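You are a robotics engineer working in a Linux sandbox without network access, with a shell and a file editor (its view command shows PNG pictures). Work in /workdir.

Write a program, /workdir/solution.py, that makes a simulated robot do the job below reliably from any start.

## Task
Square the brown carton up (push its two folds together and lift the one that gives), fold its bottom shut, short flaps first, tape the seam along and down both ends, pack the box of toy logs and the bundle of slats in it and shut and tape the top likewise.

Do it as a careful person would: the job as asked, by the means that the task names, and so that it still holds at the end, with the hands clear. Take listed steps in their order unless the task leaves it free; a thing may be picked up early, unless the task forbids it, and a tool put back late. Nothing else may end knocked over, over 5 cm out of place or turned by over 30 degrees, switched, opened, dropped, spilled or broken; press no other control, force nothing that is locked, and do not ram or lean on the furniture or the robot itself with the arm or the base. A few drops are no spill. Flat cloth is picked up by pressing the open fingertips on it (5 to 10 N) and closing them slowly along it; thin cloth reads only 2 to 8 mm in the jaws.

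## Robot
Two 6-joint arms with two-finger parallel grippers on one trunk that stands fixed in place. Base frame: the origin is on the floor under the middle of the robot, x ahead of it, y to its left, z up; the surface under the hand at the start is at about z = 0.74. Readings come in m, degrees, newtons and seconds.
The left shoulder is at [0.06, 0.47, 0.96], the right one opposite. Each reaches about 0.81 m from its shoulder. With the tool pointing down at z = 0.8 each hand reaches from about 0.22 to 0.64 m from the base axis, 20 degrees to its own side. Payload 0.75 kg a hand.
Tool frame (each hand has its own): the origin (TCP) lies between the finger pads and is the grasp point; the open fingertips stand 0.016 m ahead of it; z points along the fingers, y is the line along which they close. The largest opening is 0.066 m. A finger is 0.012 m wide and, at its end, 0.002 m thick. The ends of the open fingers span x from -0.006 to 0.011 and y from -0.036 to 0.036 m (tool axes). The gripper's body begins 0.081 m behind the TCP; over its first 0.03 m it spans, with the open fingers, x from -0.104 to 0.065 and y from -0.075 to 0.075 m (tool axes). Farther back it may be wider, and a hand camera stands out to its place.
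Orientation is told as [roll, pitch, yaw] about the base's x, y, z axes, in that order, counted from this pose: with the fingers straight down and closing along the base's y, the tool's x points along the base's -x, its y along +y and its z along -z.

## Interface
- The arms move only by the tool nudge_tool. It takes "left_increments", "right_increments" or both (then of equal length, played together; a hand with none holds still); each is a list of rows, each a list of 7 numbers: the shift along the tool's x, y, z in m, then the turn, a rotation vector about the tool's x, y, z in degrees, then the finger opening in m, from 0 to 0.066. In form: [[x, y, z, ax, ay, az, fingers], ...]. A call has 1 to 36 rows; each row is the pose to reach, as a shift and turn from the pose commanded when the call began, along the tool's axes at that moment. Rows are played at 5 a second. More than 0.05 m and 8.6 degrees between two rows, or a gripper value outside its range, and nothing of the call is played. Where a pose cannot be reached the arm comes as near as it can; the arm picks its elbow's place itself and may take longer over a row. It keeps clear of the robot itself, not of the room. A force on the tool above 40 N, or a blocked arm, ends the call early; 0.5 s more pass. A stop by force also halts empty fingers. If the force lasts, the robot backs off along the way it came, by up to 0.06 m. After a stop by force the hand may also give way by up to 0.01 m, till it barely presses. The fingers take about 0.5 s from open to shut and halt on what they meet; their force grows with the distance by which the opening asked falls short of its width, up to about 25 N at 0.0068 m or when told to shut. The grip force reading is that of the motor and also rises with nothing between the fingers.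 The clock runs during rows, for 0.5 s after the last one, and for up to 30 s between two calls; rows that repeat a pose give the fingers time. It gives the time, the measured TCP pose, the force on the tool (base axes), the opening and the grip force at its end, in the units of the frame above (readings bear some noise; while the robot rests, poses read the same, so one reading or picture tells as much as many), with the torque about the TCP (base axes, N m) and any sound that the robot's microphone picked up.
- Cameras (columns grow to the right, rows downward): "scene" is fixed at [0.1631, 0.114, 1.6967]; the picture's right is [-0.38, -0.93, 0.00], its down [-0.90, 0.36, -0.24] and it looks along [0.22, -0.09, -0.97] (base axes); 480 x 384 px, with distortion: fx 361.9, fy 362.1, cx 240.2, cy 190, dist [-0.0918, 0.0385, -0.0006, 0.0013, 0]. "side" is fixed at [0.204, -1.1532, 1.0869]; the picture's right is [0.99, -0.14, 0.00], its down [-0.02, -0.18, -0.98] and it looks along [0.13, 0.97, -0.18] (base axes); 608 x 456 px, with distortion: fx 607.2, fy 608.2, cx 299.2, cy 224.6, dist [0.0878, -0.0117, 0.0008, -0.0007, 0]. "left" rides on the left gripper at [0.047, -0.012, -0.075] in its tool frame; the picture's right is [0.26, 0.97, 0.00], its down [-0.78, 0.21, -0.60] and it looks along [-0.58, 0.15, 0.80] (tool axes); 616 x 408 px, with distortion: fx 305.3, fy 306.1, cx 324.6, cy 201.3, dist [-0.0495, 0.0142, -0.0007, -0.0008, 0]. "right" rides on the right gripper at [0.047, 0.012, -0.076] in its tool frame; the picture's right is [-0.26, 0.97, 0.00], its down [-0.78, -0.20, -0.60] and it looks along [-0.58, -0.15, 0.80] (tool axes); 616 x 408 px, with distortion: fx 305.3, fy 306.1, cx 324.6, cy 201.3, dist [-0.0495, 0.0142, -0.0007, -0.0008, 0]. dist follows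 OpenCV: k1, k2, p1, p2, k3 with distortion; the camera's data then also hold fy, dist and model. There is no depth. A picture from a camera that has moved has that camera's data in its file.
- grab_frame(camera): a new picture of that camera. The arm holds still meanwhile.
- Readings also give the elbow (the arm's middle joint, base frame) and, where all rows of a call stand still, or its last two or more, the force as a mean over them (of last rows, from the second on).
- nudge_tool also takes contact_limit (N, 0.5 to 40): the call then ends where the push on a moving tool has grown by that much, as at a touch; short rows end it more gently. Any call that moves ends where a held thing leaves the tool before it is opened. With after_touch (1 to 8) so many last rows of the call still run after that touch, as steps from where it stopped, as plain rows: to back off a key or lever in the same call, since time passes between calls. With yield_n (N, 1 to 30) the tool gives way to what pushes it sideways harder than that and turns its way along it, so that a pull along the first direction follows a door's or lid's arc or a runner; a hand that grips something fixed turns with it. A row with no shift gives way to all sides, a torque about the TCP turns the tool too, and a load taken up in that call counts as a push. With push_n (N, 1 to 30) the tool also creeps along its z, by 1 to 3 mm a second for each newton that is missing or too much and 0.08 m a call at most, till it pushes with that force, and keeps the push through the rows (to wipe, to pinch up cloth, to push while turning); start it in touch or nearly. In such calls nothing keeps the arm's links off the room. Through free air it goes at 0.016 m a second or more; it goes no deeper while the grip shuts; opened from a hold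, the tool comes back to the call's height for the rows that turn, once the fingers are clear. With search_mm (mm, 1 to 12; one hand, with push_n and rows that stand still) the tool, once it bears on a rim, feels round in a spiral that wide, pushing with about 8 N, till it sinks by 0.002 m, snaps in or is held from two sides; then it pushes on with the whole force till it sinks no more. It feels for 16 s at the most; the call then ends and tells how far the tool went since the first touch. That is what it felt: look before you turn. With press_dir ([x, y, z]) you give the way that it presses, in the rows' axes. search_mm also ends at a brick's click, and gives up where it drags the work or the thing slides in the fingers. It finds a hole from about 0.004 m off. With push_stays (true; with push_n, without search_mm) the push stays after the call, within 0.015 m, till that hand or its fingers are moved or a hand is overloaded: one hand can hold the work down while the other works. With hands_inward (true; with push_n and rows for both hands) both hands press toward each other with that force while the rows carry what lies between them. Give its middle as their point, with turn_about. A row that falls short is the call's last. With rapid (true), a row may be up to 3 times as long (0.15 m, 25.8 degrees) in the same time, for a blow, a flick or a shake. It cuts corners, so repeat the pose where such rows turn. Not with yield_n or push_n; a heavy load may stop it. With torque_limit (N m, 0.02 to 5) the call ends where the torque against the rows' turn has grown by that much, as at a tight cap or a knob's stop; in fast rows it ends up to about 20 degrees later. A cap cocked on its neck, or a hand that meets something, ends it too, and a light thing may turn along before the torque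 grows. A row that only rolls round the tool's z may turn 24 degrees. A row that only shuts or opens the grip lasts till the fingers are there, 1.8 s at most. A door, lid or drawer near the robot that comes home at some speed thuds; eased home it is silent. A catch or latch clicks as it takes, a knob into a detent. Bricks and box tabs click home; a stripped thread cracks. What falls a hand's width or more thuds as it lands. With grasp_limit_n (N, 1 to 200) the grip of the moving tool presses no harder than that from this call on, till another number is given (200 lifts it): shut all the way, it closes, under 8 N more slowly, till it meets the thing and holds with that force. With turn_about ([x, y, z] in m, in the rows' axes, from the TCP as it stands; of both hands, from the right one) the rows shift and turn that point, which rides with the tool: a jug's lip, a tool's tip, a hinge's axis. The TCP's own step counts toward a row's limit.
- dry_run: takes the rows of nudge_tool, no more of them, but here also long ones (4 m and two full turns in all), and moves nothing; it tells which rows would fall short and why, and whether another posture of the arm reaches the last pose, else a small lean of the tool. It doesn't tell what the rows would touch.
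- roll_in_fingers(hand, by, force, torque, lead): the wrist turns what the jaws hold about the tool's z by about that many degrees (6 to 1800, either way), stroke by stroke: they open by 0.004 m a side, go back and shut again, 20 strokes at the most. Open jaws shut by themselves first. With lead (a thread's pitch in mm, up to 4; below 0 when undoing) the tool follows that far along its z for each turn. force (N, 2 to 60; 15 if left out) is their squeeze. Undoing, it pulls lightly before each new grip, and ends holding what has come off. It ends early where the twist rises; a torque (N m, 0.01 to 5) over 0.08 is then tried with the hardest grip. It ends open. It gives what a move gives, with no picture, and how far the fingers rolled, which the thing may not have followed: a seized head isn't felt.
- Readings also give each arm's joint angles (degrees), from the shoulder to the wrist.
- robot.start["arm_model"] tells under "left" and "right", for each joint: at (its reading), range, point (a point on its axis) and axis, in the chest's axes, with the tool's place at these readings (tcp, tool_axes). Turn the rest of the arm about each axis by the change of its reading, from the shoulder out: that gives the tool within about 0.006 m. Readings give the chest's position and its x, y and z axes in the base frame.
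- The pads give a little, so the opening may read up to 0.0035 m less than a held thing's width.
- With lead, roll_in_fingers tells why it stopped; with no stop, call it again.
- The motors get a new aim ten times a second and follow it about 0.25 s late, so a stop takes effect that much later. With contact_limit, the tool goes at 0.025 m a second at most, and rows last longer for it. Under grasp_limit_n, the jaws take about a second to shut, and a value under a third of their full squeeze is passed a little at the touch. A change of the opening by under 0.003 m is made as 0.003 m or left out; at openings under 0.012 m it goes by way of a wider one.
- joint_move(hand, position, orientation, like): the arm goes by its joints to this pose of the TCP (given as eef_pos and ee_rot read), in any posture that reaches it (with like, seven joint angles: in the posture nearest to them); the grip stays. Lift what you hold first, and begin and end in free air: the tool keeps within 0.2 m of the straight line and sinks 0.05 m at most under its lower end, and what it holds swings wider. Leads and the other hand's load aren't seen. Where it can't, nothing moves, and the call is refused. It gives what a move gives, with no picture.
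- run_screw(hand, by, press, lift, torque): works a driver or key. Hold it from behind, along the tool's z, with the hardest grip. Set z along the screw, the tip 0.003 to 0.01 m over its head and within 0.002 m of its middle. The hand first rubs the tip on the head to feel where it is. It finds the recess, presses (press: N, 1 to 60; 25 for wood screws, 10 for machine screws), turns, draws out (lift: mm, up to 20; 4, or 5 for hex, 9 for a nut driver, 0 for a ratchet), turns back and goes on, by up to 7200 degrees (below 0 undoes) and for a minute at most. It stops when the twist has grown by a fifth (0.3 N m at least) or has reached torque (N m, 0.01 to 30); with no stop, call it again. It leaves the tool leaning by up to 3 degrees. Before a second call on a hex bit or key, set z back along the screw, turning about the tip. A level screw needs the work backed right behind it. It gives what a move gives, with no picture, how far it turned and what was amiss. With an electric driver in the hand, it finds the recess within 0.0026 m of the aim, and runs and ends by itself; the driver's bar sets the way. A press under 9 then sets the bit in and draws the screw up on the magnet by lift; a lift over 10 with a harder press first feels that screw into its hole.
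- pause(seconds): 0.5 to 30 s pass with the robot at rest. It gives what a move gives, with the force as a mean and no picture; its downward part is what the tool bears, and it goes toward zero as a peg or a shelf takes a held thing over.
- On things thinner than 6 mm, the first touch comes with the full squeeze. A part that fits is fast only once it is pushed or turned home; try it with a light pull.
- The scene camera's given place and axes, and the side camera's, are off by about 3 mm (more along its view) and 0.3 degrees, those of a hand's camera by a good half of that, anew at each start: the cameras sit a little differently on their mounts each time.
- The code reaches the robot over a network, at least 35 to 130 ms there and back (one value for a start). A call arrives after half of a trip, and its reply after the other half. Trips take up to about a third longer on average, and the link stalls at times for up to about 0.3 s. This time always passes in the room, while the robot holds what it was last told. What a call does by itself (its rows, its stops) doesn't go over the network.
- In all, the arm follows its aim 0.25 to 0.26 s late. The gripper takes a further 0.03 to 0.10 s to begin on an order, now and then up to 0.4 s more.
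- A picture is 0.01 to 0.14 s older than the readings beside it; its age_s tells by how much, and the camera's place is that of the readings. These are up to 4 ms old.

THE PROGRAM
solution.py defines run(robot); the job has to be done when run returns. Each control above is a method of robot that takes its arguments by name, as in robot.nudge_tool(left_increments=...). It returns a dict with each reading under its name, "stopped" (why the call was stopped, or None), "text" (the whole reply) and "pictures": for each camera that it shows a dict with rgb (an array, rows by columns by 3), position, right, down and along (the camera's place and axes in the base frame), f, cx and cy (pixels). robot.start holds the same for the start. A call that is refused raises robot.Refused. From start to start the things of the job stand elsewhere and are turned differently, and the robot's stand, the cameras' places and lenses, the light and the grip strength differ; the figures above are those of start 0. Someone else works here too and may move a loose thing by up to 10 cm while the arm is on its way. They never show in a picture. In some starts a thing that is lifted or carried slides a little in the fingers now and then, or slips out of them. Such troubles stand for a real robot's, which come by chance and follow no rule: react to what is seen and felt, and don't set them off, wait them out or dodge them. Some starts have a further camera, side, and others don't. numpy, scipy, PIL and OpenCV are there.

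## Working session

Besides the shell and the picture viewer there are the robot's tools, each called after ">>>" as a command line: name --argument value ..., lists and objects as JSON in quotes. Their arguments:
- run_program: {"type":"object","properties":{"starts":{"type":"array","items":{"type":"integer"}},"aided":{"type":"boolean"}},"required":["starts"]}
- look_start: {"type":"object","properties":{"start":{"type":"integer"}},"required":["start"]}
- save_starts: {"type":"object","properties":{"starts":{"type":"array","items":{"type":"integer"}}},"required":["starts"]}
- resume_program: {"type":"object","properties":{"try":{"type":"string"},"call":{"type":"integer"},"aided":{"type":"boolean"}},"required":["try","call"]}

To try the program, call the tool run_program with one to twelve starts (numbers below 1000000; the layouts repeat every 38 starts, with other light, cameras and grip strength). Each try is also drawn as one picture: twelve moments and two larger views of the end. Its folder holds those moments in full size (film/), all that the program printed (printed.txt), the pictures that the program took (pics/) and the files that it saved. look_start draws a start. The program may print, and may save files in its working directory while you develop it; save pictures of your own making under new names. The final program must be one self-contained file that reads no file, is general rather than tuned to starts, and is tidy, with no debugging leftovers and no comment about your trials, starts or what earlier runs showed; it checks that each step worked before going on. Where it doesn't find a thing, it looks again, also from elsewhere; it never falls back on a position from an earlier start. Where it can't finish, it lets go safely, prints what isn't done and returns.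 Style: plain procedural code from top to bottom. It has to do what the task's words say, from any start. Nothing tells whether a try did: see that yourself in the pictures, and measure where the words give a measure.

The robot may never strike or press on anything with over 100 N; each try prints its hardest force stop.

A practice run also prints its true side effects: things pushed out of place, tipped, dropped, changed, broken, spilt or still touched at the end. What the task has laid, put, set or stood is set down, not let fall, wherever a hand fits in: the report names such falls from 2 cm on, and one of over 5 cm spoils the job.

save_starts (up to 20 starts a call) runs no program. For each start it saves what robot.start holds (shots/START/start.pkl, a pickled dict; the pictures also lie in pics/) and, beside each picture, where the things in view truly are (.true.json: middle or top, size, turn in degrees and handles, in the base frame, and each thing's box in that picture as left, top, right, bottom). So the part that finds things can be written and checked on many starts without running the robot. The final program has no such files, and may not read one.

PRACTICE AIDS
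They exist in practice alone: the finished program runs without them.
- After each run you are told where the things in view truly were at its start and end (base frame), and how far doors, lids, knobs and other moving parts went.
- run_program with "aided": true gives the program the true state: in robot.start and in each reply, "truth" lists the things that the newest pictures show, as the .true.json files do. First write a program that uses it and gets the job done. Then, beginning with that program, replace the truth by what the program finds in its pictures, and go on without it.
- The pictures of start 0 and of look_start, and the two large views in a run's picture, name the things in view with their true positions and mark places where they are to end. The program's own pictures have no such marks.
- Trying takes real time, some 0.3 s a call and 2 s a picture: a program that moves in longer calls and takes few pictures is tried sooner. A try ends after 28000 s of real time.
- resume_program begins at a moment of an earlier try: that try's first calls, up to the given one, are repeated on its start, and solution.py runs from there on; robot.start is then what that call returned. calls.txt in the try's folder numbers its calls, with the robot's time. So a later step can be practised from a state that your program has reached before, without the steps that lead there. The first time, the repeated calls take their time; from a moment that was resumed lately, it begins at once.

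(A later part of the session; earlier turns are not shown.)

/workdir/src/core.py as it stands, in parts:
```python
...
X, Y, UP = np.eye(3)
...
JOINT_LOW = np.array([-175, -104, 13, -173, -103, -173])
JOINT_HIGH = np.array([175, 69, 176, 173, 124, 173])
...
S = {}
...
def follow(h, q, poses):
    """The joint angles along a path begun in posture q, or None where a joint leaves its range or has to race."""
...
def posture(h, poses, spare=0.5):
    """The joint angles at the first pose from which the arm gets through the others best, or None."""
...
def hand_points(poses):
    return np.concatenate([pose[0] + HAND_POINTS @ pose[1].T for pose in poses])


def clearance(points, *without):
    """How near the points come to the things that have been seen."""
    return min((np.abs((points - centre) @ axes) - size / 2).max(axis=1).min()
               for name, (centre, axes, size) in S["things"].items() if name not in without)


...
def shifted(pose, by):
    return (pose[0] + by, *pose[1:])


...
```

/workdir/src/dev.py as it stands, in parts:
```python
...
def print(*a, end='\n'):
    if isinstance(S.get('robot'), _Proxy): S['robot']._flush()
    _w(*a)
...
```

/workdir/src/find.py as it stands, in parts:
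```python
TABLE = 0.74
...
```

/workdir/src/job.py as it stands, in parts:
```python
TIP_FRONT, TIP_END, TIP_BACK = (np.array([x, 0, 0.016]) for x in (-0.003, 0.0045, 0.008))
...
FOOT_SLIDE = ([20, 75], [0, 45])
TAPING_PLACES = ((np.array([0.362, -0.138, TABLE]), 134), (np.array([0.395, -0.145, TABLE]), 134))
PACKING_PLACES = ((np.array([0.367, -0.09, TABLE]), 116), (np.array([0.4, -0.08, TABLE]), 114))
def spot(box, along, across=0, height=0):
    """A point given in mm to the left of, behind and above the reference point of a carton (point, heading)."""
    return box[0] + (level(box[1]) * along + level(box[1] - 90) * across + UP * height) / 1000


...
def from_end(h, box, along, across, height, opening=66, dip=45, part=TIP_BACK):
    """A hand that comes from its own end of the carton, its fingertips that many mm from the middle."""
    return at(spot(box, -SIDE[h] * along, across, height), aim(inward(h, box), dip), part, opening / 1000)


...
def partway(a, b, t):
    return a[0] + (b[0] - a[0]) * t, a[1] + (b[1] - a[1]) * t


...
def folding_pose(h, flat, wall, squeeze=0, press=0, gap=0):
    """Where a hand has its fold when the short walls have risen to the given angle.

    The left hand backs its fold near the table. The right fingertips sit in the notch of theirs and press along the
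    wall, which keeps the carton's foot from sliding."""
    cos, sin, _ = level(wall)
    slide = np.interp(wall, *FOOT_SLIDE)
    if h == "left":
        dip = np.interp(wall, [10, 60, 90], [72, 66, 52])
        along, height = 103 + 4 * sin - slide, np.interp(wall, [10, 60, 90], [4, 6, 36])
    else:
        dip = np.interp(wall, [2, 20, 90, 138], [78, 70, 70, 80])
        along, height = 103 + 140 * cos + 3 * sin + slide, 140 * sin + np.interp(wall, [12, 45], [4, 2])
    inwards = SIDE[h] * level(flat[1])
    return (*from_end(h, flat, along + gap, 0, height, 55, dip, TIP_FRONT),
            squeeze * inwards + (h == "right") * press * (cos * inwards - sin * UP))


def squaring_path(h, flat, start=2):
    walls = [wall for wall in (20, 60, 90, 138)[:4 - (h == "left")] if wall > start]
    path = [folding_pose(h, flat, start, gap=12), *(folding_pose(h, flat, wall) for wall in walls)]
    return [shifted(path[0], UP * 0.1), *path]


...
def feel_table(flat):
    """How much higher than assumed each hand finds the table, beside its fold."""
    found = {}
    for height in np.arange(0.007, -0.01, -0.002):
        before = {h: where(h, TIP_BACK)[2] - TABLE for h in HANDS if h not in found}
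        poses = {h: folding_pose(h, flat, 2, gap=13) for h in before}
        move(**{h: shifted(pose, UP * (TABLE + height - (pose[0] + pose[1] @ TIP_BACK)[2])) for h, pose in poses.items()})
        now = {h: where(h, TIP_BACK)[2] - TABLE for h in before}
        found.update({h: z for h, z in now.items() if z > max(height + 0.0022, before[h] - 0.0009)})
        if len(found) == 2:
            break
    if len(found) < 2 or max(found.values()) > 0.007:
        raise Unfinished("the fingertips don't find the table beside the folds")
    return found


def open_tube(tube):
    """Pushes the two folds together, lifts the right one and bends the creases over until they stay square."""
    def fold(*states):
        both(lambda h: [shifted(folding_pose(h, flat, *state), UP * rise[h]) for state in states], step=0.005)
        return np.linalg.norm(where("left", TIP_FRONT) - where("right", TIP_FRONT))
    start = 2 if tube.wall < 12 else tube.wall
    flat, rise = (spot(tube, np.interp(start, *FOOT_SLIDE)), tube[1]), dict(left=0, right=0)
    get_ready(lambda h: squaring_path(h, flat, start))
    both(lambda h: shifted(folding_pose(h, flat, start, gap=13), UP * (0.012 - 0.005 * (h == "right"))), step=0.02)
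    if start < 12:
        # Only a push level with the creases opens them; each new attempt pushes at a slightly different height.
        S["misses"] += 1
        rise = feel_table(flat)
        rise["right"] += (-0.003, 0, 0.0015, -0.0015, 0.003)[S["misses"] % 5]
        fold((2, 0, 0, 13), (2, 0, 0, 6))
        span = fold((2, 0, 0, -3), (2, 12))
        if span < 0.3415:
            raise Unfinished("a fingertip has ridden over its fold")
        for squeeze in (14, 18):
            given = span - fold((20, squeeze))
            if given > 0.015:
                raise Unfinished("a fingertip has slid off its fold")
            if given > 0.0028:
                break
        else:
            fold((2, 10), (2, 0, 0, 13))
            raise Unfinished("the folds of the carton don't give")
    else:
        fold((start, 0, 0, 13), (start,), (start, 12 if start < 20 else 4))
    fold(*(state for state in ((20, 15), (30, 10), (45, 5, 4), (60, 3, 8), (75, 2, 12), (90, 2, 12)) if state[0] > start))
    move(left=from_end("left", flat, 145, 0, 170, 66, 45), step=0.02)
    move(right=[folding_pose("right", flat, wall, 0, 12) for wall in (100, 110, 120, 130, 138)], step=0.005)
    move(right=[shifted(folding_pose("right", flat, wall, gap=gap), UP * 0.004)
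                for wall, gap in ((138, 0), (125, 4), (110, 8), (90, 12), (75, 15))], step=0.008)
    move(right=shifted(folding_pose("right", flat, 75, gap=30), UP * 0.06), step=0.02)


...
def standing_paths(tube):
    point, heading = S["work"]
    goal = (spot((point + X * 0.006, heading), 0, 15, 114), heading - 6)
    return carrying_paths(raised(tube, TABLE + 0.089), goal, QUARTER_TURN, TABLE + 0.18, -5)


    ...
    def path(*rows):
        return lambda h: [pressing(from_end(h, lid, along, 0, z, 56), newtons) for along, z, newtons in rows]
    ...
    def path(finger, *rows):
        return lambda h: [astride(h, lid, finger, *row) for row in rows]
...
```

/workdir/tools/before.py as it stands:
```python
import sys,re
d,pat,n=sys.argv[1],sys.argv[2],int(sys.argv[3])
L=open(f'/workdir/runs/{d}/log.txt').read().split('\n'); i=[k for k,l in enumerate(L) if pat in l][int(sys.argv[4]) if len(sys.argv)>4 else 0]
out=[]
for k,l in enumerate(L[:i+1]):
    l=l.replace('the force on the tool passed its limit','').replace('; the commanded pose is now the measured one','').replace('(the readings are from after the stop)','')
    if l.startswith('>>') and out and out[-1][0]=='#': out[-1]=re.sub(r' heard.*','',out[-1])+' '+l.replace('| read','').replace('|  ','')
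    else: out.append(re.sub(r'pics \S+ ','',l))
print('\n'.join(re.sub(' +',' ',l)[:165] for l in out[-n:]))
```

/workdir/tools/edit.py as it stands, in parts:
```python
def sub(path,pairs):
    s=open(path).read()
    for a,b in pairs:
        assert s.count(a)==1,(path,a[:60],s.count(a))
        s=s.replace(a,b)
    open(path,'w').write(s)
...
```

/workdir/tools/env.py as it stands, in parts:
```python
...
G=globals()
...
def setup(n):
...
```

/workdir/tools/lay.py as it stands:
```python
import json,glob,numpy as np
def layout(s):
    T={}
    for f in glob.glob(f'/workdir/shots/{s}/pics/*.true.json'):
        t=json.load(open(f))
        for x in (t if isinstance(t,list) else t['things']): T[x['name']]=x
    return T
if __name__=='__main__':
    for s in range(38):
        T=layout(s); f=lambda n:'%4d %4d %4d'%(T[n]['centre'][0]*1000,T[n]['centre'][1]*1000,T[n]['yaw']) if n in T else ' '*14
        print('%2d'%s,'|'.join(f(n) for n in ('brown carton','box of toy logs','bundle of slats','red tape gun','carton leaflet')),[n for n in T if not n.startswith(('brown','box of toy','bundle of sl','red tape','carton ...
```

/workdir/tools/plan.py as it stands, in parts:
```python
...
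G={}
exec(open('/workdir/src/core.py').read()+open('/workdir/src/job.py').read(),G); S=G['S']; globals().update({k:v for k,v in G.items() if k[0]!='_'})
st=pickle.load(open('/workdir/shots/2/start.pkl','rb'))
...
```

```bash
cd /workdir && cat tools/walls.py; grep -h -E "CLOSEUP|TAPED" runs/097_start1/log.txt runs/097_start2/log.txt | cut -c1-150; python3 tools/walls.py 097 1 2 3 6 8 11 12 15 18
```

```text
"""walls.py RUN [starts]: rectified end walls + lid from the dev close-ups"""
import sys; sys.path.insert(0,'/workdir/tools')
from data import *
def strip(d,n,h,top,box,k=2.0):
    V,T=case(d,n,n); v=V[0]; lid=raised(box,TABLE+top/1000); s=-SIDE[h]
    xs=np.arange(-80,80,1/k); ds=np.arange(-45,100,1/k)
    P=np.array([[spot(lid,s*(110+min(dd,0)),x,3-max(dd,0)) for x in (xs[0],xs[-1])] for dd in ds])
    P=P[:,:1]+(P[:,1:]-P[:,:1])*np.linspace(0,1,len(xs))[None,:,None]
    im=cv2.remap(v['rgb'],project(v,P).astype(np.float32),None,cv2.INTER_CUBIC).astype(float)
    w=im[int(55*k):]; im[int(47*k):]*=150/max(np.median(w[:,int(30*k):int(130*k),0]),20)
    im=np.clip(im,0,255).astype(np.uint8)
    for dd in range(0,100,10): cv2.line(im,(0,int((45+dd)*k)),(6+6*(dd%50==0),int((45+dd)*k)),(0,255,255),1)
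    return im
if __name__=='__main__':
    ims=[]; want=sys.argv[2:]
    ds=[d for d in sorted(glob.glob(f'/workdir/runs/{int(sys.argv[1]):03d}_*'),key=lambda d:int(d.split('start')[1])) if not want or d.split('start')[1] in want]
    for d in ds:
        box=None
        for l in open(d+'/log.txt'):
            m=re.search(r'FIND carton\d+ .*-> \[ *(-?\d+) +(-?\d+)\] y(\d+)',l)
            if m: box=(np.array([int(m[1])/1000,int(m[2])/1000,TABLE]),int(m[3]))
            m=re.search(r'CLOSEUP (\d+) (\w+) (\d+)',l)
            if m:
                im=strip(os.path.basename(d),int(m[3]),m[2],int(m[1]),box,2 if len(ds)<4 else 1.15)
                cv2.putText(im,f"{d.split('start')[1]} {m[1]}{m[2][0]}",(14,im.shape[0]-5),0,0.5,(255,255,255),1); ims.append(im)
    tile(ims,4 if len(ds)<4 else 8,(ims[0].shape[1]+2,ims[0].shape[0]+2))
  CLOSEUP 162 left 163 [1.01 1.   1.   1.   0.98]
  CLOSEUP 162 right 167 [0.54 0.55 0.52 0.49 0.48]
  TAPED share 1.00 pics 158-167
  IS_TAPED True
  TAPED share 1.00 pics 171-173
  TAPED share 0.04 pics 190-192
  CLOSEUP 92 left 328 [0.   0.   0.   0.   0.85]
  IS_TAPED False
  CLOSEUP 92 left 418 [0.99 0.95 0.94 0.93 0.91]
  CLOSEUP 92 right 422 [0.47 0.43 0.44 0.4  0.42]
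  TAPED share 1.00 pics 413-422
  IS_TAPED True
  CLOSEUP 162 left 149 [-0.    0.    0.    0.    0.01]
  IS_TAPED False
  CLOSEUP 162 left 232 [0.84 0.83 0.8  0.82 0.78]
  CLOSEUP 162 right 236 [0.59 0.58 0.57 0.61 0.69]
  TAPED share 1.00 pics 227-236
  IS_TAPED True
  TAPED share 1.00 pics 240-242
  TAPED share 0.04 pics 259-261
  CLOSEUP 92 left 411 [0.75 0.74 0.72 0.74 0.69]
  CLOSEUP 92 right 415 [0.66 0.58 0.62 0.52 0.53]
  TAPED share 1.00 pics 406-415
  IS_TAPED True
```

```bash
cd /workdir && python3 tools/before.py runs/097_start1 "finds no hold" 60 | cut -c1-190
```

```text
Traceback (most recent call last):
  File "/workdir/tools/before.py", line 3, in <module>
    L=open(f'/workdir/runs/{d}/log.txt').read().split('\n'); i=[k for k,l in enumerate(L) if pat in l][int(sys.argv[4]) if len(sys.argv)>4 else 0]
      ~~~~^^^^^^^^^^^^^^^^^^^^^^^^^^^^^^
FileNotFoundError: [Errno 2] No such file or directory: '/workdir/runs/runs/097_start1/log.txt'
```

View /workdir/v/a.png

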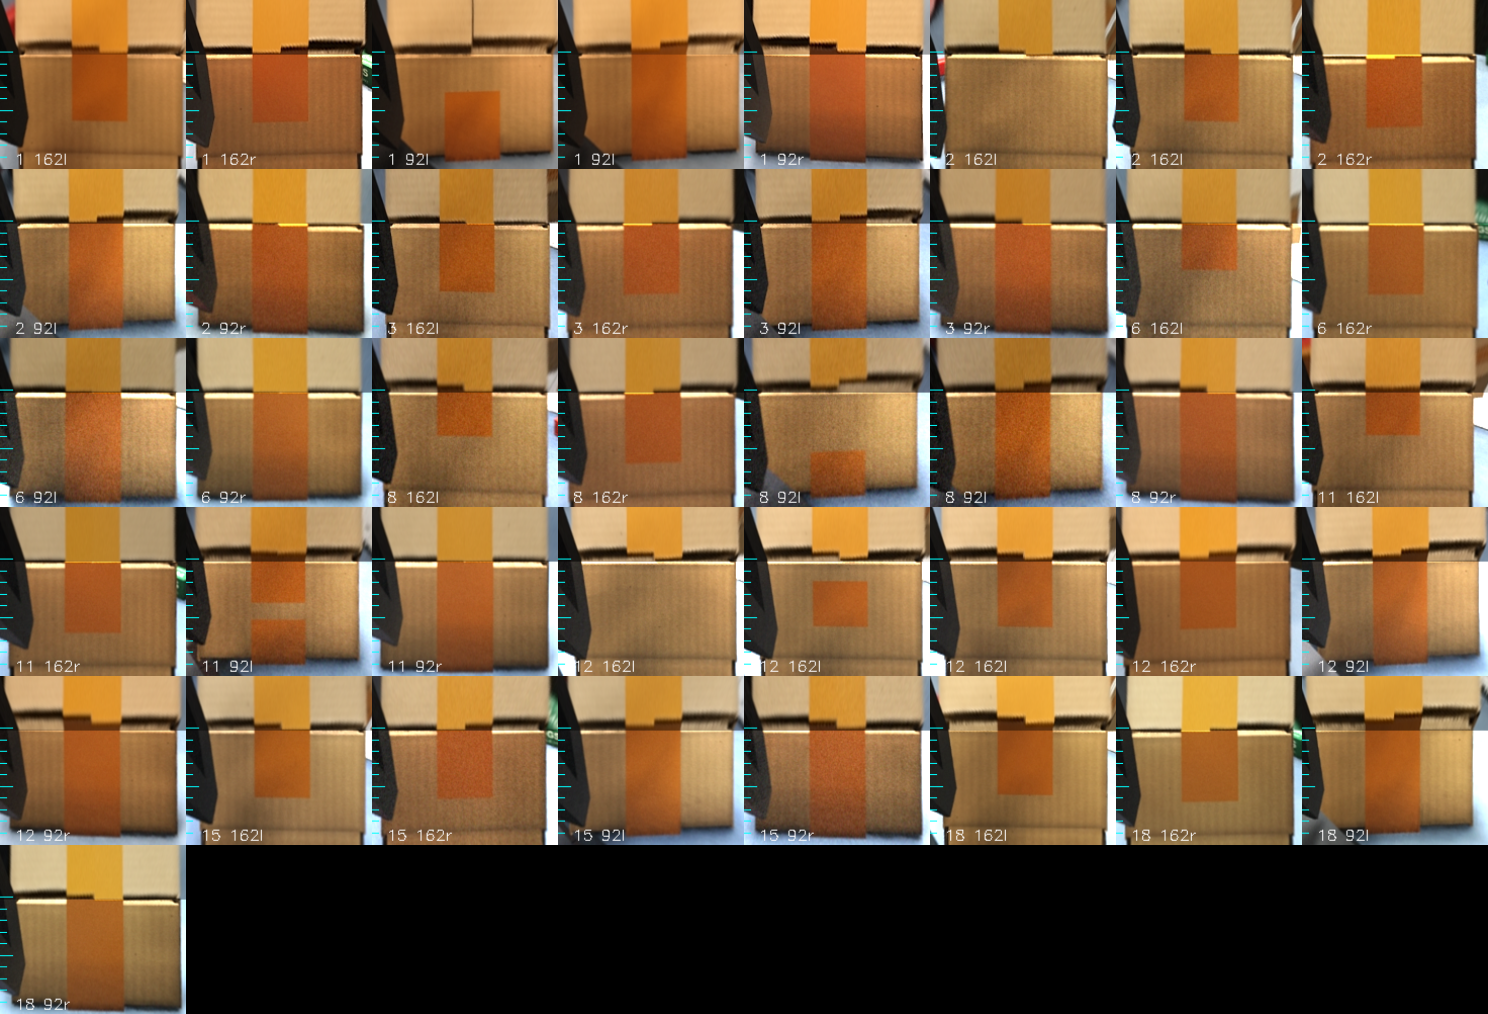

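```bash
cd /workdir && python3 tools/before.py 097_start1 "finds no hold" 62 | cut -c1-170
```

```text
== close_side 92
#248 t502 | l [362 268 1173] e[2 -2 -7] a0.9 F[0 -1 -5] w0.0
#249 t504 | l [362 268 1175] e[2 -2 -5] a0.8 F[6 -3 3] w65.9
#250 t506 | r [460 -390 1150] e[0 0 0] a0.4 F[1 0 -4] w65.9
 FIND carton92 [84/2/0 88/1/6 84/1/5] 1.6s -> [ 358 -139] y135 w90 f[-18 -16 -4] err[-2 -5] -1.8 || bt=-17 ft=-16 | C[ 360 -134 787] y137 logs[ 371 -145 768 -44 0] s
 FIND gun [86/0/0 72/3/0 0/0/0] -> [ 411 -491] y3 err[ -6 -13] -1.5
-- fold_short_flaps
#254 t511 | l [258 -38 956] e[0 0 1] a0.2 F[-3 8 0] w56.9
#255 t514 | r [459 -240 955] e[1 0 0] a0.5 F[-9 -4 -1] w56.2
#259 t515 | l [259 -39 898] e[0 0 -1] a0.4 F[1 -1 4] w56.9 | r [457 -240 899] e[-1 -1 0] a0.2 F[2 1 2] w56.2
#260 t520 | l [299 -78 849] e[2 -1 3] a0.6 F[4 -7 14] w56.9 | r [420 -199 846] e[-1 2 0] a0.5 F[-8 -2 11] w56.2
#261 t522 | l [260 -39 898] e[1 0 -1] a0.2 F[3 -9 -4] w56.9 | r [458 -239 899] e[0 0 0] a0.3 F[-10 -3 0] w56.2
-- fold_long_flaps
#262 t525 | l [342 -35 879] e[0 0 1] a0.2 F[-4 9 1] w63.7 | r [375 -243 878] e[0 0 -1] a0.1 F[2 0 3] w64.1
#263 t527 | l [343 -46 863] e[5 -1 11] a2.9 F[-2 12 29] w64.1 | r [379 -230 859] e[1 3 6] a3.1 F[-8 -4 27] w64.1
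#264 t532 | l [322 -65 862] e[4 -1 6] a1.0 F[4 -7 25] w49.0 | r [393 -211 857] e[-6 3 2] a2.3 F[-8 -1 28] w49.7
#265 t534 | r [400 -228 861] e[-4 4 0] a0.9 F[3 3 4] w65.9
#266 t536 | r [402 -229 839] e[-3 2 -1] a1.2 F[4 1 27] w65.9
#267 t539 | l [317 -46 861] e[4 0 0] a0.7 F[-2 7 6] w64.8
#268 t540 | l [315 -46 844] e[3 1 3] a0.6 F[-4 10 19] w64.1
#269 t547 | l [322 -86 900] e[0 -1 1] a0.1 F[-4 9 3] w63.7
#270 t549 | l [321 -91 856] e[4 2 5] a0.4 F[-6 20 24] w63.4
#271 t552 | r [476 -299 929] e[0 0 0] a0.2 F[-12 -2 -1] w65.9
#272 t555 | r [460 -390 1151] e[0 0 1] a0.4 F[0 1 -4] w65.9
 FIND carton92 [62/0/0 93/0/0] 1.1s -> [ 357 -137] y134 w88 f[91 90 90] err[ 1 -5] -1.6 || bt=90 ft=90 lt=90 rt=90 lw=92 | C[ 356 -132 787] y136 logs[ 367 -144 768 -
-- take_gun
#275 t557 | r [460 -391 1152] e[0 -1 2] a0.3 F[1 1 -4] w65.9
#276 t559 | r [478 -469 1166] e[0 1 0] a0.4 F[8 2 5] w65.9
#277 t564 | r [478 -472 1164] e[0 -2 -1] a0.5 F[1 -1 -2] w65.9
#278 t568 | r [449 -501 945] e[3 -1 7] a1.4 F[0 -2 3] w65.9
#279 t568 | r [449 -501 945] e[3 0 7] a1.3 F[0 -1 2] w65.9
 FIND gun [73/5/0 80/5/0] -> [ 410 -485] y4 err[-7 -7] -0.6
#282 t570 | r [444 -495 940] e[0 0 2] a0.5 F[6 0 0] w65.9
#283 t573 | r [447 -484 759] e[1 -1 1] a0.4 F[-4 1 4] w65.9
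#284 t575 | r [448 -484 759] e[2 -1 1] a0.4 F[-6 1 4] w21.6
#285 t580 | r [444 -494 1039] e[0 1 1] a0.6 F[1 0 -10] w21.6
-- tape_seam
#286 t586 | r [480 -471 1165] e[1 -1 0] a0.3 F[-8 0 -9] w21.6
#287 t589 | r [480 -472 1164] e[1 -2 -1] a0.9 F[-3 0 -4] w21.6
#288 t591 | r [565 -337 1056] e[-1 0 -2] a0.8 F[-11 -1 -7] w21.6
 GRIP pic 290 [ 39 1 -13] [-0. 1.1 -0.3] true: pry -1.3 piv 0.6 roller err [-4 6 10] bt=90 ft=90 lt=90 rt=90 lw=92 | C[ 356 -134 787] y136 gun[ 553 -331 996 141 88]
#291 t595 | r [593 -361 871] e[-1 0 -2] a0.7 F[-11 2 -2] w21.6 >> -145 -38 -57 0 0 [-145 -2 -42]
#292 t596 | r [582 -350 874] e[0 0 0] a0.6 F[12 -2 -10] w21.6 >> -128 -37 -57 0 0 [-129 -1 -38]
#293 t597 | r [579 -348 876] e[2 -3 2] a1.2 F[15 -3 -8] w21.6 >> -121 -37 -57 0 0 [-126 -1 -38]
#294 t598 | r [578 -348 877] e[2 -5 3] a1.4 F[15 -4 -8] w21.6 >> -118 -37 -57 0 0 | rip [-126 -1 -38]
#295 t599 | r [581 -349 872] e[0 0 -1] a0.7 F[-11 2 -2] w21.6 >> -128 -37 -57 0 0 [-128 -1 -39]
#296 t600 | r [585 -354 875] e[0 -1 -1] a0.6 F[-12 1 -1] w21.6 >> -128 -21 -61 0 0 [-129 -1 -24]
#297 t601 | r [582 -352 878] e[1 -4 2] a1.1 F[15 -5 -9] w21.6 >> -121 -21 -61 0 0 [-126 -1 -23]
#298 t601 | r [581 -352 879] e[3 -6 3] a1.3 F[15 -5 -9] w21.6 >> -118 -21 -61 0 0 | rip [-126 0 -22]
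#299 t602 | r [585 -353 875] e[-1 0 -1] a0.7 F[-11 1 -2] w21.6 >> -128 -21 -61 0 0 [-127 -1 -24]
#300 t603 | r [587 -357 883] e[0 -2 -2] a0.8 F[-11 0 -1] w22.0 >> -128 -2 -64 0 0 [-130 -1 -6]
#301 t604 | r [585 -357 887] e[3 -7 2] a1.7 F[16 -5 -9] w22.0 >> -121 -2 -64 0 0 [-128 0 -4]
#302 t605 | r [584 -357 889] e[3 -8 5] a2.0 F[17 -6 -9] w22.0 >> -118 -2 -64 0 0 [-128 1 -2]
#303 t606 | r [584 -357 890] e[5 -10 5] a2.2 F[18 -8 -8] w22.0 >> -116 -2 -64 0 0 [-127 1 -2]
#304 t606 | r [583 -356 890] e[5 -11 6] a2.4 F[14 -7 -8] w22.3 >> -113 -2 -64 0 0 [-126 1 -2]
#305 t608 | r [587 -357 884] e[0 -1 -1] a0.6 F[-12 2 -1] w22.3 >> -128 -2 -64 0 0 [-129 -1 -3]
#306 t615 | r [533 -300 1009] e[0 0 1] a0.4 F[12 1 -4] w22.3 >> -112 24 -30 [-111 1 25]
#307 t620 | r [486 -258 1017] e[3 -6 -1] a1.6 F[3 -2 0] w22.0 >> -101 -1 -10 0 0 -3 | rip [-113 -5 -4]
#308 t623 | r [481 -253 1016] e[4 -6 -1] a1.8 F[3 -2 0] w22.3 >> -94 -1 -10 0 0 -3 | rip [-107 -5 -4]
#309 t626 | r [478 -249 1016] e[5 -7 -1] a2.2 F[4 -2 1] w22.7 >> -87 -1 -10 0 0 -3 | rip [-103 -5 -5]
#310 t629 | r [473 -245 1017] e[5 -9 -1] a2.9 F[4 -4 0] w23.0 >> -80 -1 -10 0 0 -3 | rip, rip [-99 -5 -5]
Trouble: the roller finds no hold on the flaps
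```

```bash
cd /workdir && for d in runs/097_start*; do echo $d; grep -h -E "^>> .*( -1 -10 0 0 -3| -2 -10 0 0 -5)|^#.* -1 -10 0 0 -3|GRIP" $d/log.txt | sed -e 's/|| .*//; s/bt=.*//; s/fb=.*//; s/| C.*//; s/  */ /g; s/read //; s/true: //' | cut -c1-80 | awk '/GRIP/{printf "\n  %s :: ", $0; next}{printf "%s ; ", $0}' | sed -e 's/ -1 -10 0 0 -3//g; s/ -2 -10 0 0 -5//g; s/>> //g; s/GRIP pic [0-9]* //' | grep ";" ; done
```

```text
runs/097_start1
   [ 37 3 -12] [0. 2.3 0.1] pry -1.1 piv -0.6 roller err [-2 4 11]  :: -101 | rip | [-99 4 14] ; -70 | rip | [-68 2 13] ; -5 | rip, rip | [-3 2 13] ; 
   [ 39 1 -13] [-0. 1.1 -0.3] pry -1.3 piv 0.6 roller err [-4 6 10]  :: -101 | rip | [-113 -5 -4] ; -94 | rip | [-107 -5 -4] ; -87 | rip | [-103 -5 -5] ; -80 | rip, rip | [-99 -5 -5] ; 
   [ 38 1 -14] [-0. 1.7 -0.2] pry -1.2 piv 0.4 roller err [-3 6 10]  :: -101 | rip | [-111 11 15] ; -70 | rip | [-70 4 14] ; -5 | rip, rip | [-3 2 13] ; 
runs/097_start10
runs/097_start11
   [ 31 2 -10] [0. 0.6 0.6] pry -0.3 piv -0.9 roller err [ 4 1 -3] ft :: -101 | rip | [-100 2 12] ; -70 | rip | [-69 1 12] ; -5 | rip, rip | [-3 2 12] ; 
   [ 30 3 -10] [-0. -0.2 0.1] pry 0.1 piv -0.3 roller err [ 4 -1 -5]  :: -101 | rip | [-99 7 11] ; -70 | rip | [-70 3 11] ; -5 | rip, rip | [-3 3 11] ; 
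runs/097_start12
   [ 36 2 -13] [-0. 1.8 -0.2] pry -1.0 piv -0.3 roller err [-4 5 5]  :: -101 | rip | [-98 4 15] ; -70 | rip | [-68 4 15] ; -5 | rip, rip | [-3 4 15] ; 
   [ 34 1 -12] [-0. 1.6 -0.5] pry -1.7 piv -0.2 roller err [-4 8 6]  :: -101 | rip | [-99 6 13] ; -70 | rip | [-68 4 12] ; -5 | rip, rip | [-3 5 11] ; 
   [ 34 2 -13] [-0. 2.6 -0.3] pry -1.2 piv 0.1 roller err [-3 6 4]  :: -101 | rip | [-100 5 13] ; -70 | rip | [-68 4 10] ; -5 | rip, rip | [-4 4 10] ; 
   [ 35 2 -14] [-0. 2.2 -0.1] pry -1.2 piv -0.3 roller err [-3 5 6]  :: -101 | rip | [-98 6 10] ; -70 | rip | [-69 2 10] ; -5 | rip, rip | [-4 3 10] ; 
runs/097_start15
   [ 36 2 -16] [0. 2.8 0.2] pry -0.5 piv -0.6 roller err [-2 -3 -1] f :: -101 | rip | [-99 4 16] ; -70 | rip | [-68 2 15] ; -5 | rip, rip | [-2 2 14] ; 
   [ 35 2 -15] [-0. 2.3 -0. ] pry -0.1 piv -0.5 roller err [-2 -4 -2] :: -101 | rip | [-97 10 13] ; -70 | rip | [-70 4 13] ; -5 | rip, rip | [-3 5 13] ; 
runs/097_start18
   [ 40 1 -14] [-0. 2.1 -0.4] pry -0.8 piv -0.5 roller err [-5 6 4] f :: -101 | rip | [-99 4 15] ; -70 | rip | [-69 2 14] ; -5 | rip, rip | [-3 3 14] ; 
   [ 41 2 -16] [-0. 2.5 -0.7] pry -1.3 piv -0.4 roller err [-5 7 4]  :: -101 | rip | [-98 5 9] ; -70 | rip | [-70 2 9] ; -5 | rip, rip | [-5 1 8] ; 
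runs/097_start2
   [32 2 -9] [-0. 0.7 -0.3] pry -0.5 piv -0.8 roller err [3 4 4]  :: -101 | rip | [-100 3 11] ; -70 | rip | [-69 2 11] ; -5 | rip, rip | [-3 2 11] ; 
   [34 2 -7] [-0. 1.4 -0.5] pry -0.5 piv -2.3 roller err [2 4 8]  :: -101 | rip | [-100 4 13] ; -70 | rip | [-69 2 12] ; -5 | rip, rip | [-3 2 13] ; 
   [33 -1 -6] [0. 0.8 0.5] pry 0.7 piv -1.9 roller err [2 2 7]  :: -101 | rip | [-102 8 11] ; -70 | rip | [-71 2 11] ; -5 | rip, rip | [-6 3 11] ; 
runs/097_start3
   [ 32 2 -13] [-0. 1.9 -0.7] pry -1.1 piv -0.7 roller err [ 4 -2 6]  :: -101 | rip | [-99 2 11] ; -70 | rip | [-68 0 10] ; -5 | rip, rip | [-4 1 10] ; 
   [ 33 1 -14] [-0. 2.3 -0.6] pry -0.9 piv -0.6 roller err [ 4 -2 6]  :: -101 | rip | [-99 6 10] ; -70 | rip | [-69 1 9] ; -5 | rip, rip | [-4 1 9] ; 
runs/097_start32
   [ 34 1 -15] [-0. 2.3 -0.6] pry -1.1 piv -0.4 roller err [-1 2 7]  :: -101 | rip | [-99 3 15] ; -70 | rip | [-68 0 14] ; -5 | rip, rip | [-4 3 13] ; 
runs/097_start6
   [ 35 1 -12] [-0. 0.4 -0.5] pry -0.6 piv -0.4 roller err [-1 4 5] b :: -101 | | [-112 1 9] ; -70 | | [-94 2 12] ; 
   [ 34 2 -13] [-0. 0.2 -0.4] pry -0.6 piv -1.0 roller err [0 4 7] ft :: -101 | rip | [-100 3 14] ; -70 | rip | [-70 2 14] ; -5 | rip, rip | [-3 2 13] ; 
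   [ 32 3 -12] [ 0. -0.2 -1. ] pry -1.2 piv -0.4 roller err [2 4 5]  :: -101 | rip | [-98 7 10] ; -70 | rip | [-71 3 10] ; -5 | rip, rip | [-4 2 11] ; 
runs/097_start8
   [ 36 3 -16] [0. 1.7 0.5] pry 0.6 piv -1.1 roller err [-1 -1 5] ft= :: -101 | rip | [-98 3 13] ; -70 | rip | [-68 2 13] ; -5 | rip, rip | [-3 2 12] ; 
   [ 35 4 -17] [-0. 2.2 -0. ] pry 0.1 piv 0.1 roller err [1 0 1]  :: -101 | rip | [-106 8 11] ; -70 | rip | [-69 2 12] ; -5 | rip, rip | [-5 3 11] ; 
   [ 35 3 -12] [-0. 0.1 -0. ] pry 0.1 piv -0.7 roller err [-1 1 3]  :: -101 | rip | [-100 9 11] ; -70 | rip | [-70 2 10] ; -5 | rip, rip | [-6 4 11] ; 
runs/097_start9
```

```bash
cd /workdir && for s in 12 18 8; do tail -12 runs/097_start$s/log.txt | grep -E "FIND carton|TAPED|packed" | cut -c1-220; done; grep -h "FIND carton92" runs/097_start{1,2,3,6,8,11,12,15,18}/log.txt | sed 's/.*||//' | grep "bt=[6-9]" | cut -c1-60 | sort | uniq -c
```

```text
  TAPED share 1.00 pics 583-592
  IS_TAPED True
The carton is packed, shut and taped.
  TAPED share 1.00 pics 405-414
  IS_TAPED True
The carton is packed, shut and taped.
  TAPED share 1.00 pics 461-470
  IS_TAPED True
The carton is packed, shut and taped.
      1  bt=90 ft=90 lt=90 rt=90 lw=90 | C[ 351 -136  787] y131 logs
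      1  bt=90 ft=90 lt=90 rt=90 lw=90 | C[ 358 -132  787] y131 logs
      1  bt=90 ft=90 lt=90 rt=90 lw=92 | C[ 352 -130  787] y136
      1  bt=90 ft=90 lt=90 rt=90 lw=92 | C[ 352 -135  787] y135 logs
      1  bt=90 ft=90 lt=90 rt=90 lw=92 | C[ 352 -136  787] y136 logs
      1  bt=90 ft=90 lt=90 rt=90 lw=92 | C[ 353 -138  787] y136
      1  bt=90 ft=90 lt=90 rt=90 lw=92 | C[ 354 -134  787] y135 logs
      1  bt=90 ft=90 lt=90 rt=90 lw=92 | C[ 356 -132  787] y136 logs
      1  bt=90 ft=90 lt=90 rt=90 lw=92 | C[ 356 -140  787] y135 logs
      1  bt=90 ft=90 lt=90 rt=90 lw=92 | C[ 357 -132  787] y135 logs
      1  bt=90 ft=90 lt=90 rt=90 lw=92 | C[ 358 -140  787] y134 logs
      1  bt=90 ft=90 rt=90 gun[ 455 -443  769   -6    0]
      1  bt=90 ft=90 rt=90 | C[ 351 -128  787] y136 logs[ 362 -141  
      1  bt=90 ft=90 rt=90 | C[ 351 -135  787] y135 gun[ 439 -439  7
      1  bt=90 ft=90 rt=90 | C[ 352 -133  787] y135 gun[ 453 -376  7
      1  bt=90 ft=90 rt=90 | C[ 352 -136  787] y136 gun[ 463 -522  7
      1  bt=90 ft=90 rt=90 | C[ 353 -130  787] y137 logs[ 364 -141  
      1  bt=90 ft=90 rt=90 | C[ 356 -139  787] y135 gun[ 461 -433  7
      1  bt=90 ft=90 rt=90 | C[ 356 -140  787] y137 slats[ 369 -152 
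      1  bt=90 ft=90 rt=90 | C[ 357 -132  787] y135 gun[ 453 -440  7
      1  bt=90 ft=90 rt=90 | C[ 358 -133  787] y132 gun[ 463 -398  7
      1  bt=90 ft=90 rt=90 | C[ 358 -141  787] y135 gun[ 436 -400  7
```

```bash
cd /workdir && grep -E "FIND carton|^--|Trouble" runs/097_start10/log.txt | cut -c1-200 | head -30; cat tools/r8.py; cat tools/edit.py; cat tools/sum.py
```

```text
  FIND carton162 pics 24-26 [77/18/50 62/25/43 91/6/27] 1.6s -> None || bb=0 rb=-0 | C[ 487 -130  746] y90 logs[ 408  164  761 -151    0] slats[603 158 755   6   0] gun[ 506 -414  769    0    0]
  FIND carton0 pics 24-26 [96/0/0 94/2/0 96/1/0] 0.3s -> [491 -60] y91 w-1 f[] err[4 0] 1.4 || bb=0 rb=-0 | C[ 487 -130  746] y90
-- open_tube
  FIND carton162 pics 50-52 [95/2/41 93/0/49 87/1/23] 1.3s -> None || bb=0 rb=-0 | C[ 493 -109  814] y92 leaflet[ 791 -130  873  -90    0]
  FIND carton0 pics 50-52 [95/0/0 93/2/11 86/2/3] 0.3s -> [ 498 -101] y93 w84 f[] err[5 0] 1.1 || bb=0 rb=-0 | C[ 493 -109  814] y92
-- carry
  FIND carton162 pics 68-70 [85/2/0 93/2/0 94/2/1] 1.6s -> [ 396 -131] y139 w65 f[ 0 -2  4] err[3 1] -1.5 || bb=0 fb=0 lb=0 rb=-0 | C[ 394 -132  856] y140
  FIND carton162 pics 68-70 [85/2/0 93/2/0 94/2/1] 1.6s -> [ 396 -131] y139 w65 f[ 0 -2  4] err[3 1] -1.5 || bb=0 fb=0 lb=0 rb=-0 | C[ 394 -132  856] y140
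-- slide
-- carry
  FIND carton162 pics 86-88 [90/1/0 93/2/3 96/0/1] 1.6s -> [ 420 -101] y160 w66 f[ 0 -3  5] || bb=0 fb=0 lb=0 rb=-0
-- slide
Trouble: the hands can't reach the ends of the carton
-- let_go
  FIND carton162 pics 93-95 [90/1/0 93/2/3 95/0/2] 1.6s -> [ 420 -100] y161 w65 f[ 1 -4  4] err[3 2] -1.1 || bb=0 fb=0 lb=0 rb=-0 | C[ 416 -102  856] y162
-- slide
Trouble: the hands can't reach the ends of the carton
-- let_go
  FIND carton162 pics 100-102 [90/1/0 93/2/3 96/0/2] 1.5s -> [ 420 -101] y161 w65 f[-1 -3  4] || bb=0 fb=0 lb=0 rb=-0
-- slide
Trouble: the hands can't reach the ends of the carton
-- let_go
  FIND carton162 pics 107-109 [90/1/0 93/3/3 96/0/1] 1.5s -> [ 420 -100] y161 w65 f[ 0 -4  5] || bb=0 fb=0 lb=0 rb=-0
-- slide
Trouble: the hands can't reach the ends of the carton
-- let_go
  FIND carton162 pics 114-116 [90/1/0 93/3/3 95/0/2] 1.6s -> [ 420 -100] y161 w66 f[ 0 -4  3] err[3 2] -1.0 || bb=0 fb=0 lb=0 rb=-0 | C[ 416 -102  856] y162
-- slide
Trouble: the hands can't reach the ends of the carton
-- let_go
from env import *
setup(2)
for k in list(S['things']):
    if k not in('deck',): S['things'].pop(k)
def rep(name,paths):
    print(name,*[room(h,paths[h])+' low%d '%((hand_points(paths[h])[:,2].min()-TABLE)*1000)+near(hand_points(paths[h])) for h in HANDS],sep=' | ')
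for far in (0,1):
    S['work']=partway(*TAPING_PLACES,far); S['packing']=partway(*PACKING_PLACES,far); goal=raised(S['packing'],TABLE+0.054)
    for skew in (-10,0,7):
        rep(f'turn {far} {skew}',carrying_paths(raised(S['work'], TABLE + 0.111), goal, ((181, -40, skew, -45), (1, 40, skew, 60)), TABLE + 0.195, -6))
    for d in ((0,0,0),(0.03,0,5),(-0.02,0.02,-5),(0.03,-0.03,0)):
        L=(S['packing'][0]+[d[0],d[1],0],S['packing'][1]+d[2])
        rep(f'lying {d}',carrying_paths((spot(L, 0, -30, 74), L[1]), goal, QUARTER_TURN[::-1], TABLE + 0.18))
    for top,a,b in ((162,(np.array([.359,-.172,TABLE]),112),S['work']),(92,S['packing'],S['work']),(92,S['work'],S['packing']),(92,(np.array([.37,-.05,TABLE]),93),S['work'])):
        height = TABLE + (0.112 if top == INVERTED else 0.06)
        for dip, skew in ((42, 0), (52, 0), (52, -15), (52, 15), (62, -25), (62, 25)):
            paths = carrying_paths(raised(a, height), raised(b, height), ((0, dip, skew, 45), (0, 42, 0, 45)), height, squeeze=6)
            if all(reaches(h, paths[h]) for h in HANDS): rep(f'slide {top} {dip} {skew}',paths); break
        else: print('slide',top,'none')
def sub(path,pairs):
    s=open(path).read()
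    for a,b in pairs:
        assert s.count(a)==1,(path,a[:60],s.count(a))
        s=s.replace(a,b)
    open(path,'w').write(s)
def between_(path,a,b,new):
    s=open(path).read(); assert s.count(a)==1,a; i=s.index(a); j=s.index(b,i); open(path,'w').write(s[:i]+new+s[j:])
import sys,glob,re
for d in sorted(glob.glob(f'/workdir/runs/{int(sys.argv[1]):03d}_*'),key=lambda d:int(d.split('start')[1])):
    L=open(d+'/log.txt').read().split('\n'); st=''.join(dict(get_bearings='B',square_up='S',close_side='C',turn_over='T',splay_flaps='F',pack='P',put_gun_back='g')[l.split()[1]] for l in L if l.startswith('=='))
    t=[m[1] for l in L for m in [re.match(r'#\d+ t(\d+)',l)] if m][-1]
    print(d.split('_')[-1],st,f't{t}',*[l[:22] for l in L if l.startswith('cal')][:1],' '.join(l[3:] for l in L if l.startswith(('-- drag','-- slide','-- hold'))),'DONE' if any(l.startswith('The carton') for l in L) else 'FAIL')
    step=''
    for l in L:
        if l.startswith('--') and 'let_go' not in l or l.startswith('=='): step=l
        if l.startswith(('Trouble','Not')) or 'REFUSED' in l or re.match(r'\w*Error',l): print('     ',step[3:],':',l[:170])
```

```bash
cd /workdir && for f in core see find job dev; do cp src/$f.py src/${f}_m1.py; done; cat > /tmp/ed1.py <<'EOF'
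import sys; sys.path.insert(0,'/workdir/tools')
from edit import *
J='/workdir/src/job.py'
sub(J,[
("TAPING_PLACES = ((np.array([0.362, -0.138, TABLE]), 134), (np.array([0.395, -0.145, TABLE]), 134))",
 "TAPING_PLACES = ((np.array([0.362, -0.15, TABLE]), 135), (np.array([0.395, -0.158, TABLE]), 131))"),
("""    return (*from_end(h, flat, along + gap, 0, height, 55, dip, TIP_FRONT),
            squeeze * inwards + (h == "right") * press * (cos * inwards - sin * UP))""",
 """    extra = press * (cos * inwards - sin * UP) if h == "right" else -0.6 * squeeze * UP * (wall < 25)
    return *from_end(h, flat, along + gap, 0, height, 55, dip, TIP_FRONT), squeeze * inwards + extra"""),
("path = [folding_pose(h, flat, start, gap=12),","path = [folding_pose(h, flat, start, gap=15),"),
("poses = {h: folding_pose(h, flat, 2, gap=13) for h in before}","poses = {h: folding_pose(h, flat, 2, gap=16) for h in before}"),
("max(found.values()) > 0.007","max(found.values()) > 0.0085"),
("shifted(folding_pose(h, flat, start, gap=13), UP * (0.012","shifted(folding_pose(h, flat, start, gap=16), UP * (0.012"),
("fold((2, 0, 0, 13), (2, 0, 0, 6))","fold((2, 0, 0, 16), (2, 0, 0, 6))"),
("fold((2, 10), (2, 0, 0, 13))","fold((2, 10), (2, 0, 0, 16))"),
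("fold((start, 0, 0, 13), (start,)","fold((start, 0, 0, 16), (start,)"),
("goal = (spot((point + X * 0.006, heading), 0, 15, 114), heading - 6)","goal = (spot((point + X * 0.012, heading), 0, 15, 114), heading - 3)"),
])
EOF
python3 /tmp/ed1.py; cat > tools/r10.py <<'EOF'
from env import *
setup(2)
for k in list(S['things']):
    if k not in('deck',): S['things'].pop(k)
import itertools
def marg(h,path):
    q=posture(h,path,-1)
    if q is None: return -9
    w=follow(h,q,path); return np.minimum(w-JOINT_LOW,JOINT_HIGH-w).min()
tubes=[(np.array([x,y,TABLE]),hd) for x,y,hd in ((.36,-.09,92),(.37,-.03,100),(.42,-.1,80),(.42,-.05,92),(.49,-.11,92),(.46,-.05,105),(.40,-.14,92),(.38,-.08,70))]
for QUARTER in (((30,32,0,45),(120,-38,0,45)),((45,30,0,45),(135,-38,0,45)),((45,20,0,45),(135,-30,0,45)),((45,30,0,45),(135,-48,0,45)),((45,40,0,45),(135,-38,0,45)),((60,20,0,45),(150,-38,0,45)),((60,10,0,45),(150,-38,0,45)),((75,0,0,45),(165,-38,0,45))):
    G['QUARTER_TURN']=QUARTER; o=[]
    for far in (0,1):
        S['work']=partway(*TAPING_PLACES,far)
        for t in tubes:
            P=standing_paths(t); o.append('%3d'%marg('right',P['right']))
        o.append('L%d low%d d%d|'%(min(marg('left',standing_paths(t)['left']) for t in tubes),(hand_points(P['right'])[:,2].min()-TABLE)*1000,1000*clearance(hand_points(P['right']+P['left']))))
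    print(QUARTER[0][:2],QUARTER[1][:2],*o)
EOF
cd tools && python3 r10.py
```

```text
(30, 32) (120, -38)  26  26  26  26  20  10  26  26 L21 low65 d22|  24  24  24  24  20  10  24  24 L21 low65 d48|
(45, 30) (135, -38)  27  22  27  22  13   2  25  27 L21 low54 d22|  25  22  25  22  13   2  25  25 L21 low54 d48|
(45, 20) (135, -30)  21  21  21  21  14   5  21  21 L21 low42 d22|  20  20  20  20  14   5  20  20 L21 low42 d48|
(45, 30) (135, -48)  30  22  31  22  13   2  27  34 L21 low54 d22|  30  22  31  22  13   2  27  32 L21 low54 d48|
(45, 40) (135, -38)  26  21  27  21  11  -9  22  27 L21 low64 d22|  25  21  25  21  11  -9  22  25 L21 low64 d48|
(60, 20) (150, -38)  25  18  26  18  10   0  22  26 L21 low28 d22|  24  18  24  18  10   0  22  24 L21 low28 d48|
(60, 10) (150, -38)  24  19  25  19  12   4  21  26 L21 low19 d22|  24  19  24  19  12   4  21  24 L21 low19 d48|
(75, 0) (165, -38)  22  18  22  18  13   6  20  23 L21 low9 d22|  21  18  21  18  13   6  20  21 L21 low9 d32|
```

```bash
cd /workdir && python3 tools/before.py 097_start10 "pics 68-70" 16 | cut -c1-170;  python3 tools/before.py 097_start10 "pics 86-88" 14 | cut -c1-170; grep -E "^#(5[7-9]|6[0-5]) " runs/097_start32/log.txt | head -0; for s in 2 3; do n=$(grep -n -m1 -- "-- carry" runs/097_start$s/log.txt | cut -d: -f1); sed -n "$((n+3)),$((n+9))p" runs/097_start$s/log.txt | cut -c1-150; done
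```

```text
 FIND gun [82/2/0 79/3/0 0/2/0] -> [ 414 -430] y0 err[2 3] 0.1
-- carry
#53 t94 | l [485 40 991] e[-2 0 11] a1.3 F[-10 7 -1] w64.1
#54 t96 | l [485 40 991] e[-2 0 10] a1.1 F[-10 5 -1] w0.0
#55 t98 | r [512 -257 979] e[-1 -1 0] a0.4 F[4 0 4] w65.8
#59 t101 | l [487 43 839] e[0 3 -1] a0.3 F[1 -1 3] w0.0 | r [511 -254 840] e[-1 2 0] a0.5 F[-12 -2 3] w65.8
#60 t103 | l [490 15 842] e[2 2 1] a0.4 F[-10 19 3] w0.0 | r [512 -231 839] e[1 -2 -1] a0.3 F[-5 -14 3] w66.1
#61 t110 | l [334 -36 928] e[0 -1 -2] a0.3 F[2 -4 -6] w0.0 | r [481 -236 924] e[1 0 1] a0.9 F[3 -7 -4] w66.1
#62 t114 | l [316 -14 863] e[-2 0 -2] a0.1 F[4 -7 -5] w0.0 | r [497 -257 857] e[0 0 -1] a0.4 F[-10 -1 4] w65.8
#63 t116 | l [317 -16 1008] e[-1 -2 2] a0.1 F[0 0 -5] w0.0 | r [496 -260 999] e[0 -2 1] a0.4 F[-2 0 -4] w65.8
== square_up
#64 t119 | l [363 267 1172] e[3 -3 -8] a1.4 F[1 -1 -5] w0.0
#65 t120 | l [363 268 1172] e[3 -2 -8] a1.4 F[2 -1 -2] w66.1
#66 t121 | l [363 268 1173] e[3 -2 -7] a1.2 F[2 -1 -3] w66.1
#67 t126 | r [460 -389 1151] e[0 1 1] a0.1 F[14 1 10] w65.8
 FIND carton162 [85/2/0 93/2/0 94/2/1] 1.6s -> [ 396 -131] y139 w65 f[ 0 -2 4] err[3 1] -1.5 || bb=0 fb=0 lb=0 rb=-0 | C[ 394 -132 856] y140
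#71 t133 | l [290 -29 1016] e[2 0 14] a1.6 F[1 0 2] w66.1
#72 t135 | l [287 -29 1014] e[0 0 11] a1.6 F[-1 2 2] w0.0
#73 t137 | r [505 -226 1009] e[0 0 2] a0.2 F[-18 -5 -4] w65.8
#77 t140 | l [285 -28 864] e[-3 1 2] a0.5 F[0 -1 4] w0.0 | r [504 -224 868] e[-1 2 0] a0.1 F[4 1 3] w65.8
#78 t142 | l [313 -47 865] e[5 0 3] a0.5 F[-5 7 3] w0.0 | r [481 -203 867] e[-3 5 0] a0.5 F[17 5 -2] w65.8
#79 t145 | l [312 -54 867] e[3 0 5] a0.9 F[-4 7 3] w0.0 | r [470 -223 868] e[-3 7 2] a0.8 F[13 4 -4] w65.8
#80 t147 | l [288 -34 863] e[-2 0 0] a0.2 F[4 -8 -5] w0.0 | r [492 -250 866] e[0 0 0] a0.2 F[-15 -3 1] w65.8
#81 t149 | l [288 -35 1004] e[-2 -1 -1] a0.1 F[1 -1 -5] w0.0 | r [492 -250 1011] e[0 -1 1] a0.4 F[-3 0 -6] w65.8
== close_side 162
#82 t152 | l [363 268 1171] e[3 -2 -9] a1.2 F[1 -3 -4] w0.0
#83 t153 | l [363 268 1173] e[3 -2 -7] a1.0 F[1 1 -3] w66.1
#84 t154 | l [363 268 1173] e[3 -2 -7] a1.0 F[2 -2 -3] w66.1
#85 t156 | r [457 -389 1153] e[-3 1 3] a0.4 F[-2 0 -6] w65.8
 FIND carton162 [90/1/0 93/2/3 96/0/1] 1.6s -> [ 420 -101] y160 w66 f[ 0 -3 5] || bb=0 fb=0 lb=0 rb=-0
#55 t99 | r [442 -208 980] e[0 0 0] a0.3 F[2 0 2] w66.1
#59 t101 | l [442 89 841] e[-1 0 0] a0.2 F[2 -1 2] w0.0 | r [442 -207 842] e[-1 1 2] a0.3 F[-9 -2 5] w66.1
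#60 t103 | l [446 65 841] e[5 3 0] a0.9 F[-9 20 3] w0.0 | r [445 -183 841] e[2 -3 2] a0.4 F[-11 -17  6] w66.1
#61 t110 | l [305 -30 930] e[0 -1 0] a0.3 F[-9 14 2] w0.0 | r [453 -231 923] e[1 -1 0] a1.1 F[5 -7 -4] w66.1
#62 t114 | l [289 -8 865] e[0 0 0] a0.2 F[6 -7 -4] w0.0 | r [468 -251 858] e[0 0 1] a0.5 F[-9 1 3] w66.1
#63 t116 | l [289  -8 1006] e[0 1 0] a0.3 F[0 0 -4] w0.0 | r [470 -253 997] e[1 -2 -1] a0.4 F[-1 0 -5] w66.1
== square_up
#55 t96 | r [439 -236 981] e[0 0 2] a0.2 F[2 0 3] w63.8
#59 t99 | l [434 62 839] e[-2 0 -1] a0.3 F[2 0 3] w0.0 | r [440 -235 841] e[0 1 1] a0.2 F[-9 -1 3] w63.8
#60 t101 | l [438 36 842] e[3 2 2] a0.5 F[-7 18 4] w0.0 | r [442 -210 841] e[2 -1 2] a0.4 F[-7 -14  5] w64.2
#61 t108 | l [306 -30 928] e[0 -1 -3] a0.4 F[-2 3 0] w0.0 | r [451 -228 923] e[-1 2 0] a0.8 F[4 -6 -3] w64.0
#62 t112 | l [288 -7 864] e[-2 1 -1] a0.3 F[5 -7 -6] w0.0 | r [468 -250 858] e[0 1 1] a0.2 F[-9 0 4] w63.8
#63 t114 | l [289  -8 1005] e[-1 0 0] a0.3 F[-1 -1 -4] w0.0 | r [469 -252 995] e[1 -1 -3] a0.2 F[-2 2 -5] w63.8
== square_up
```

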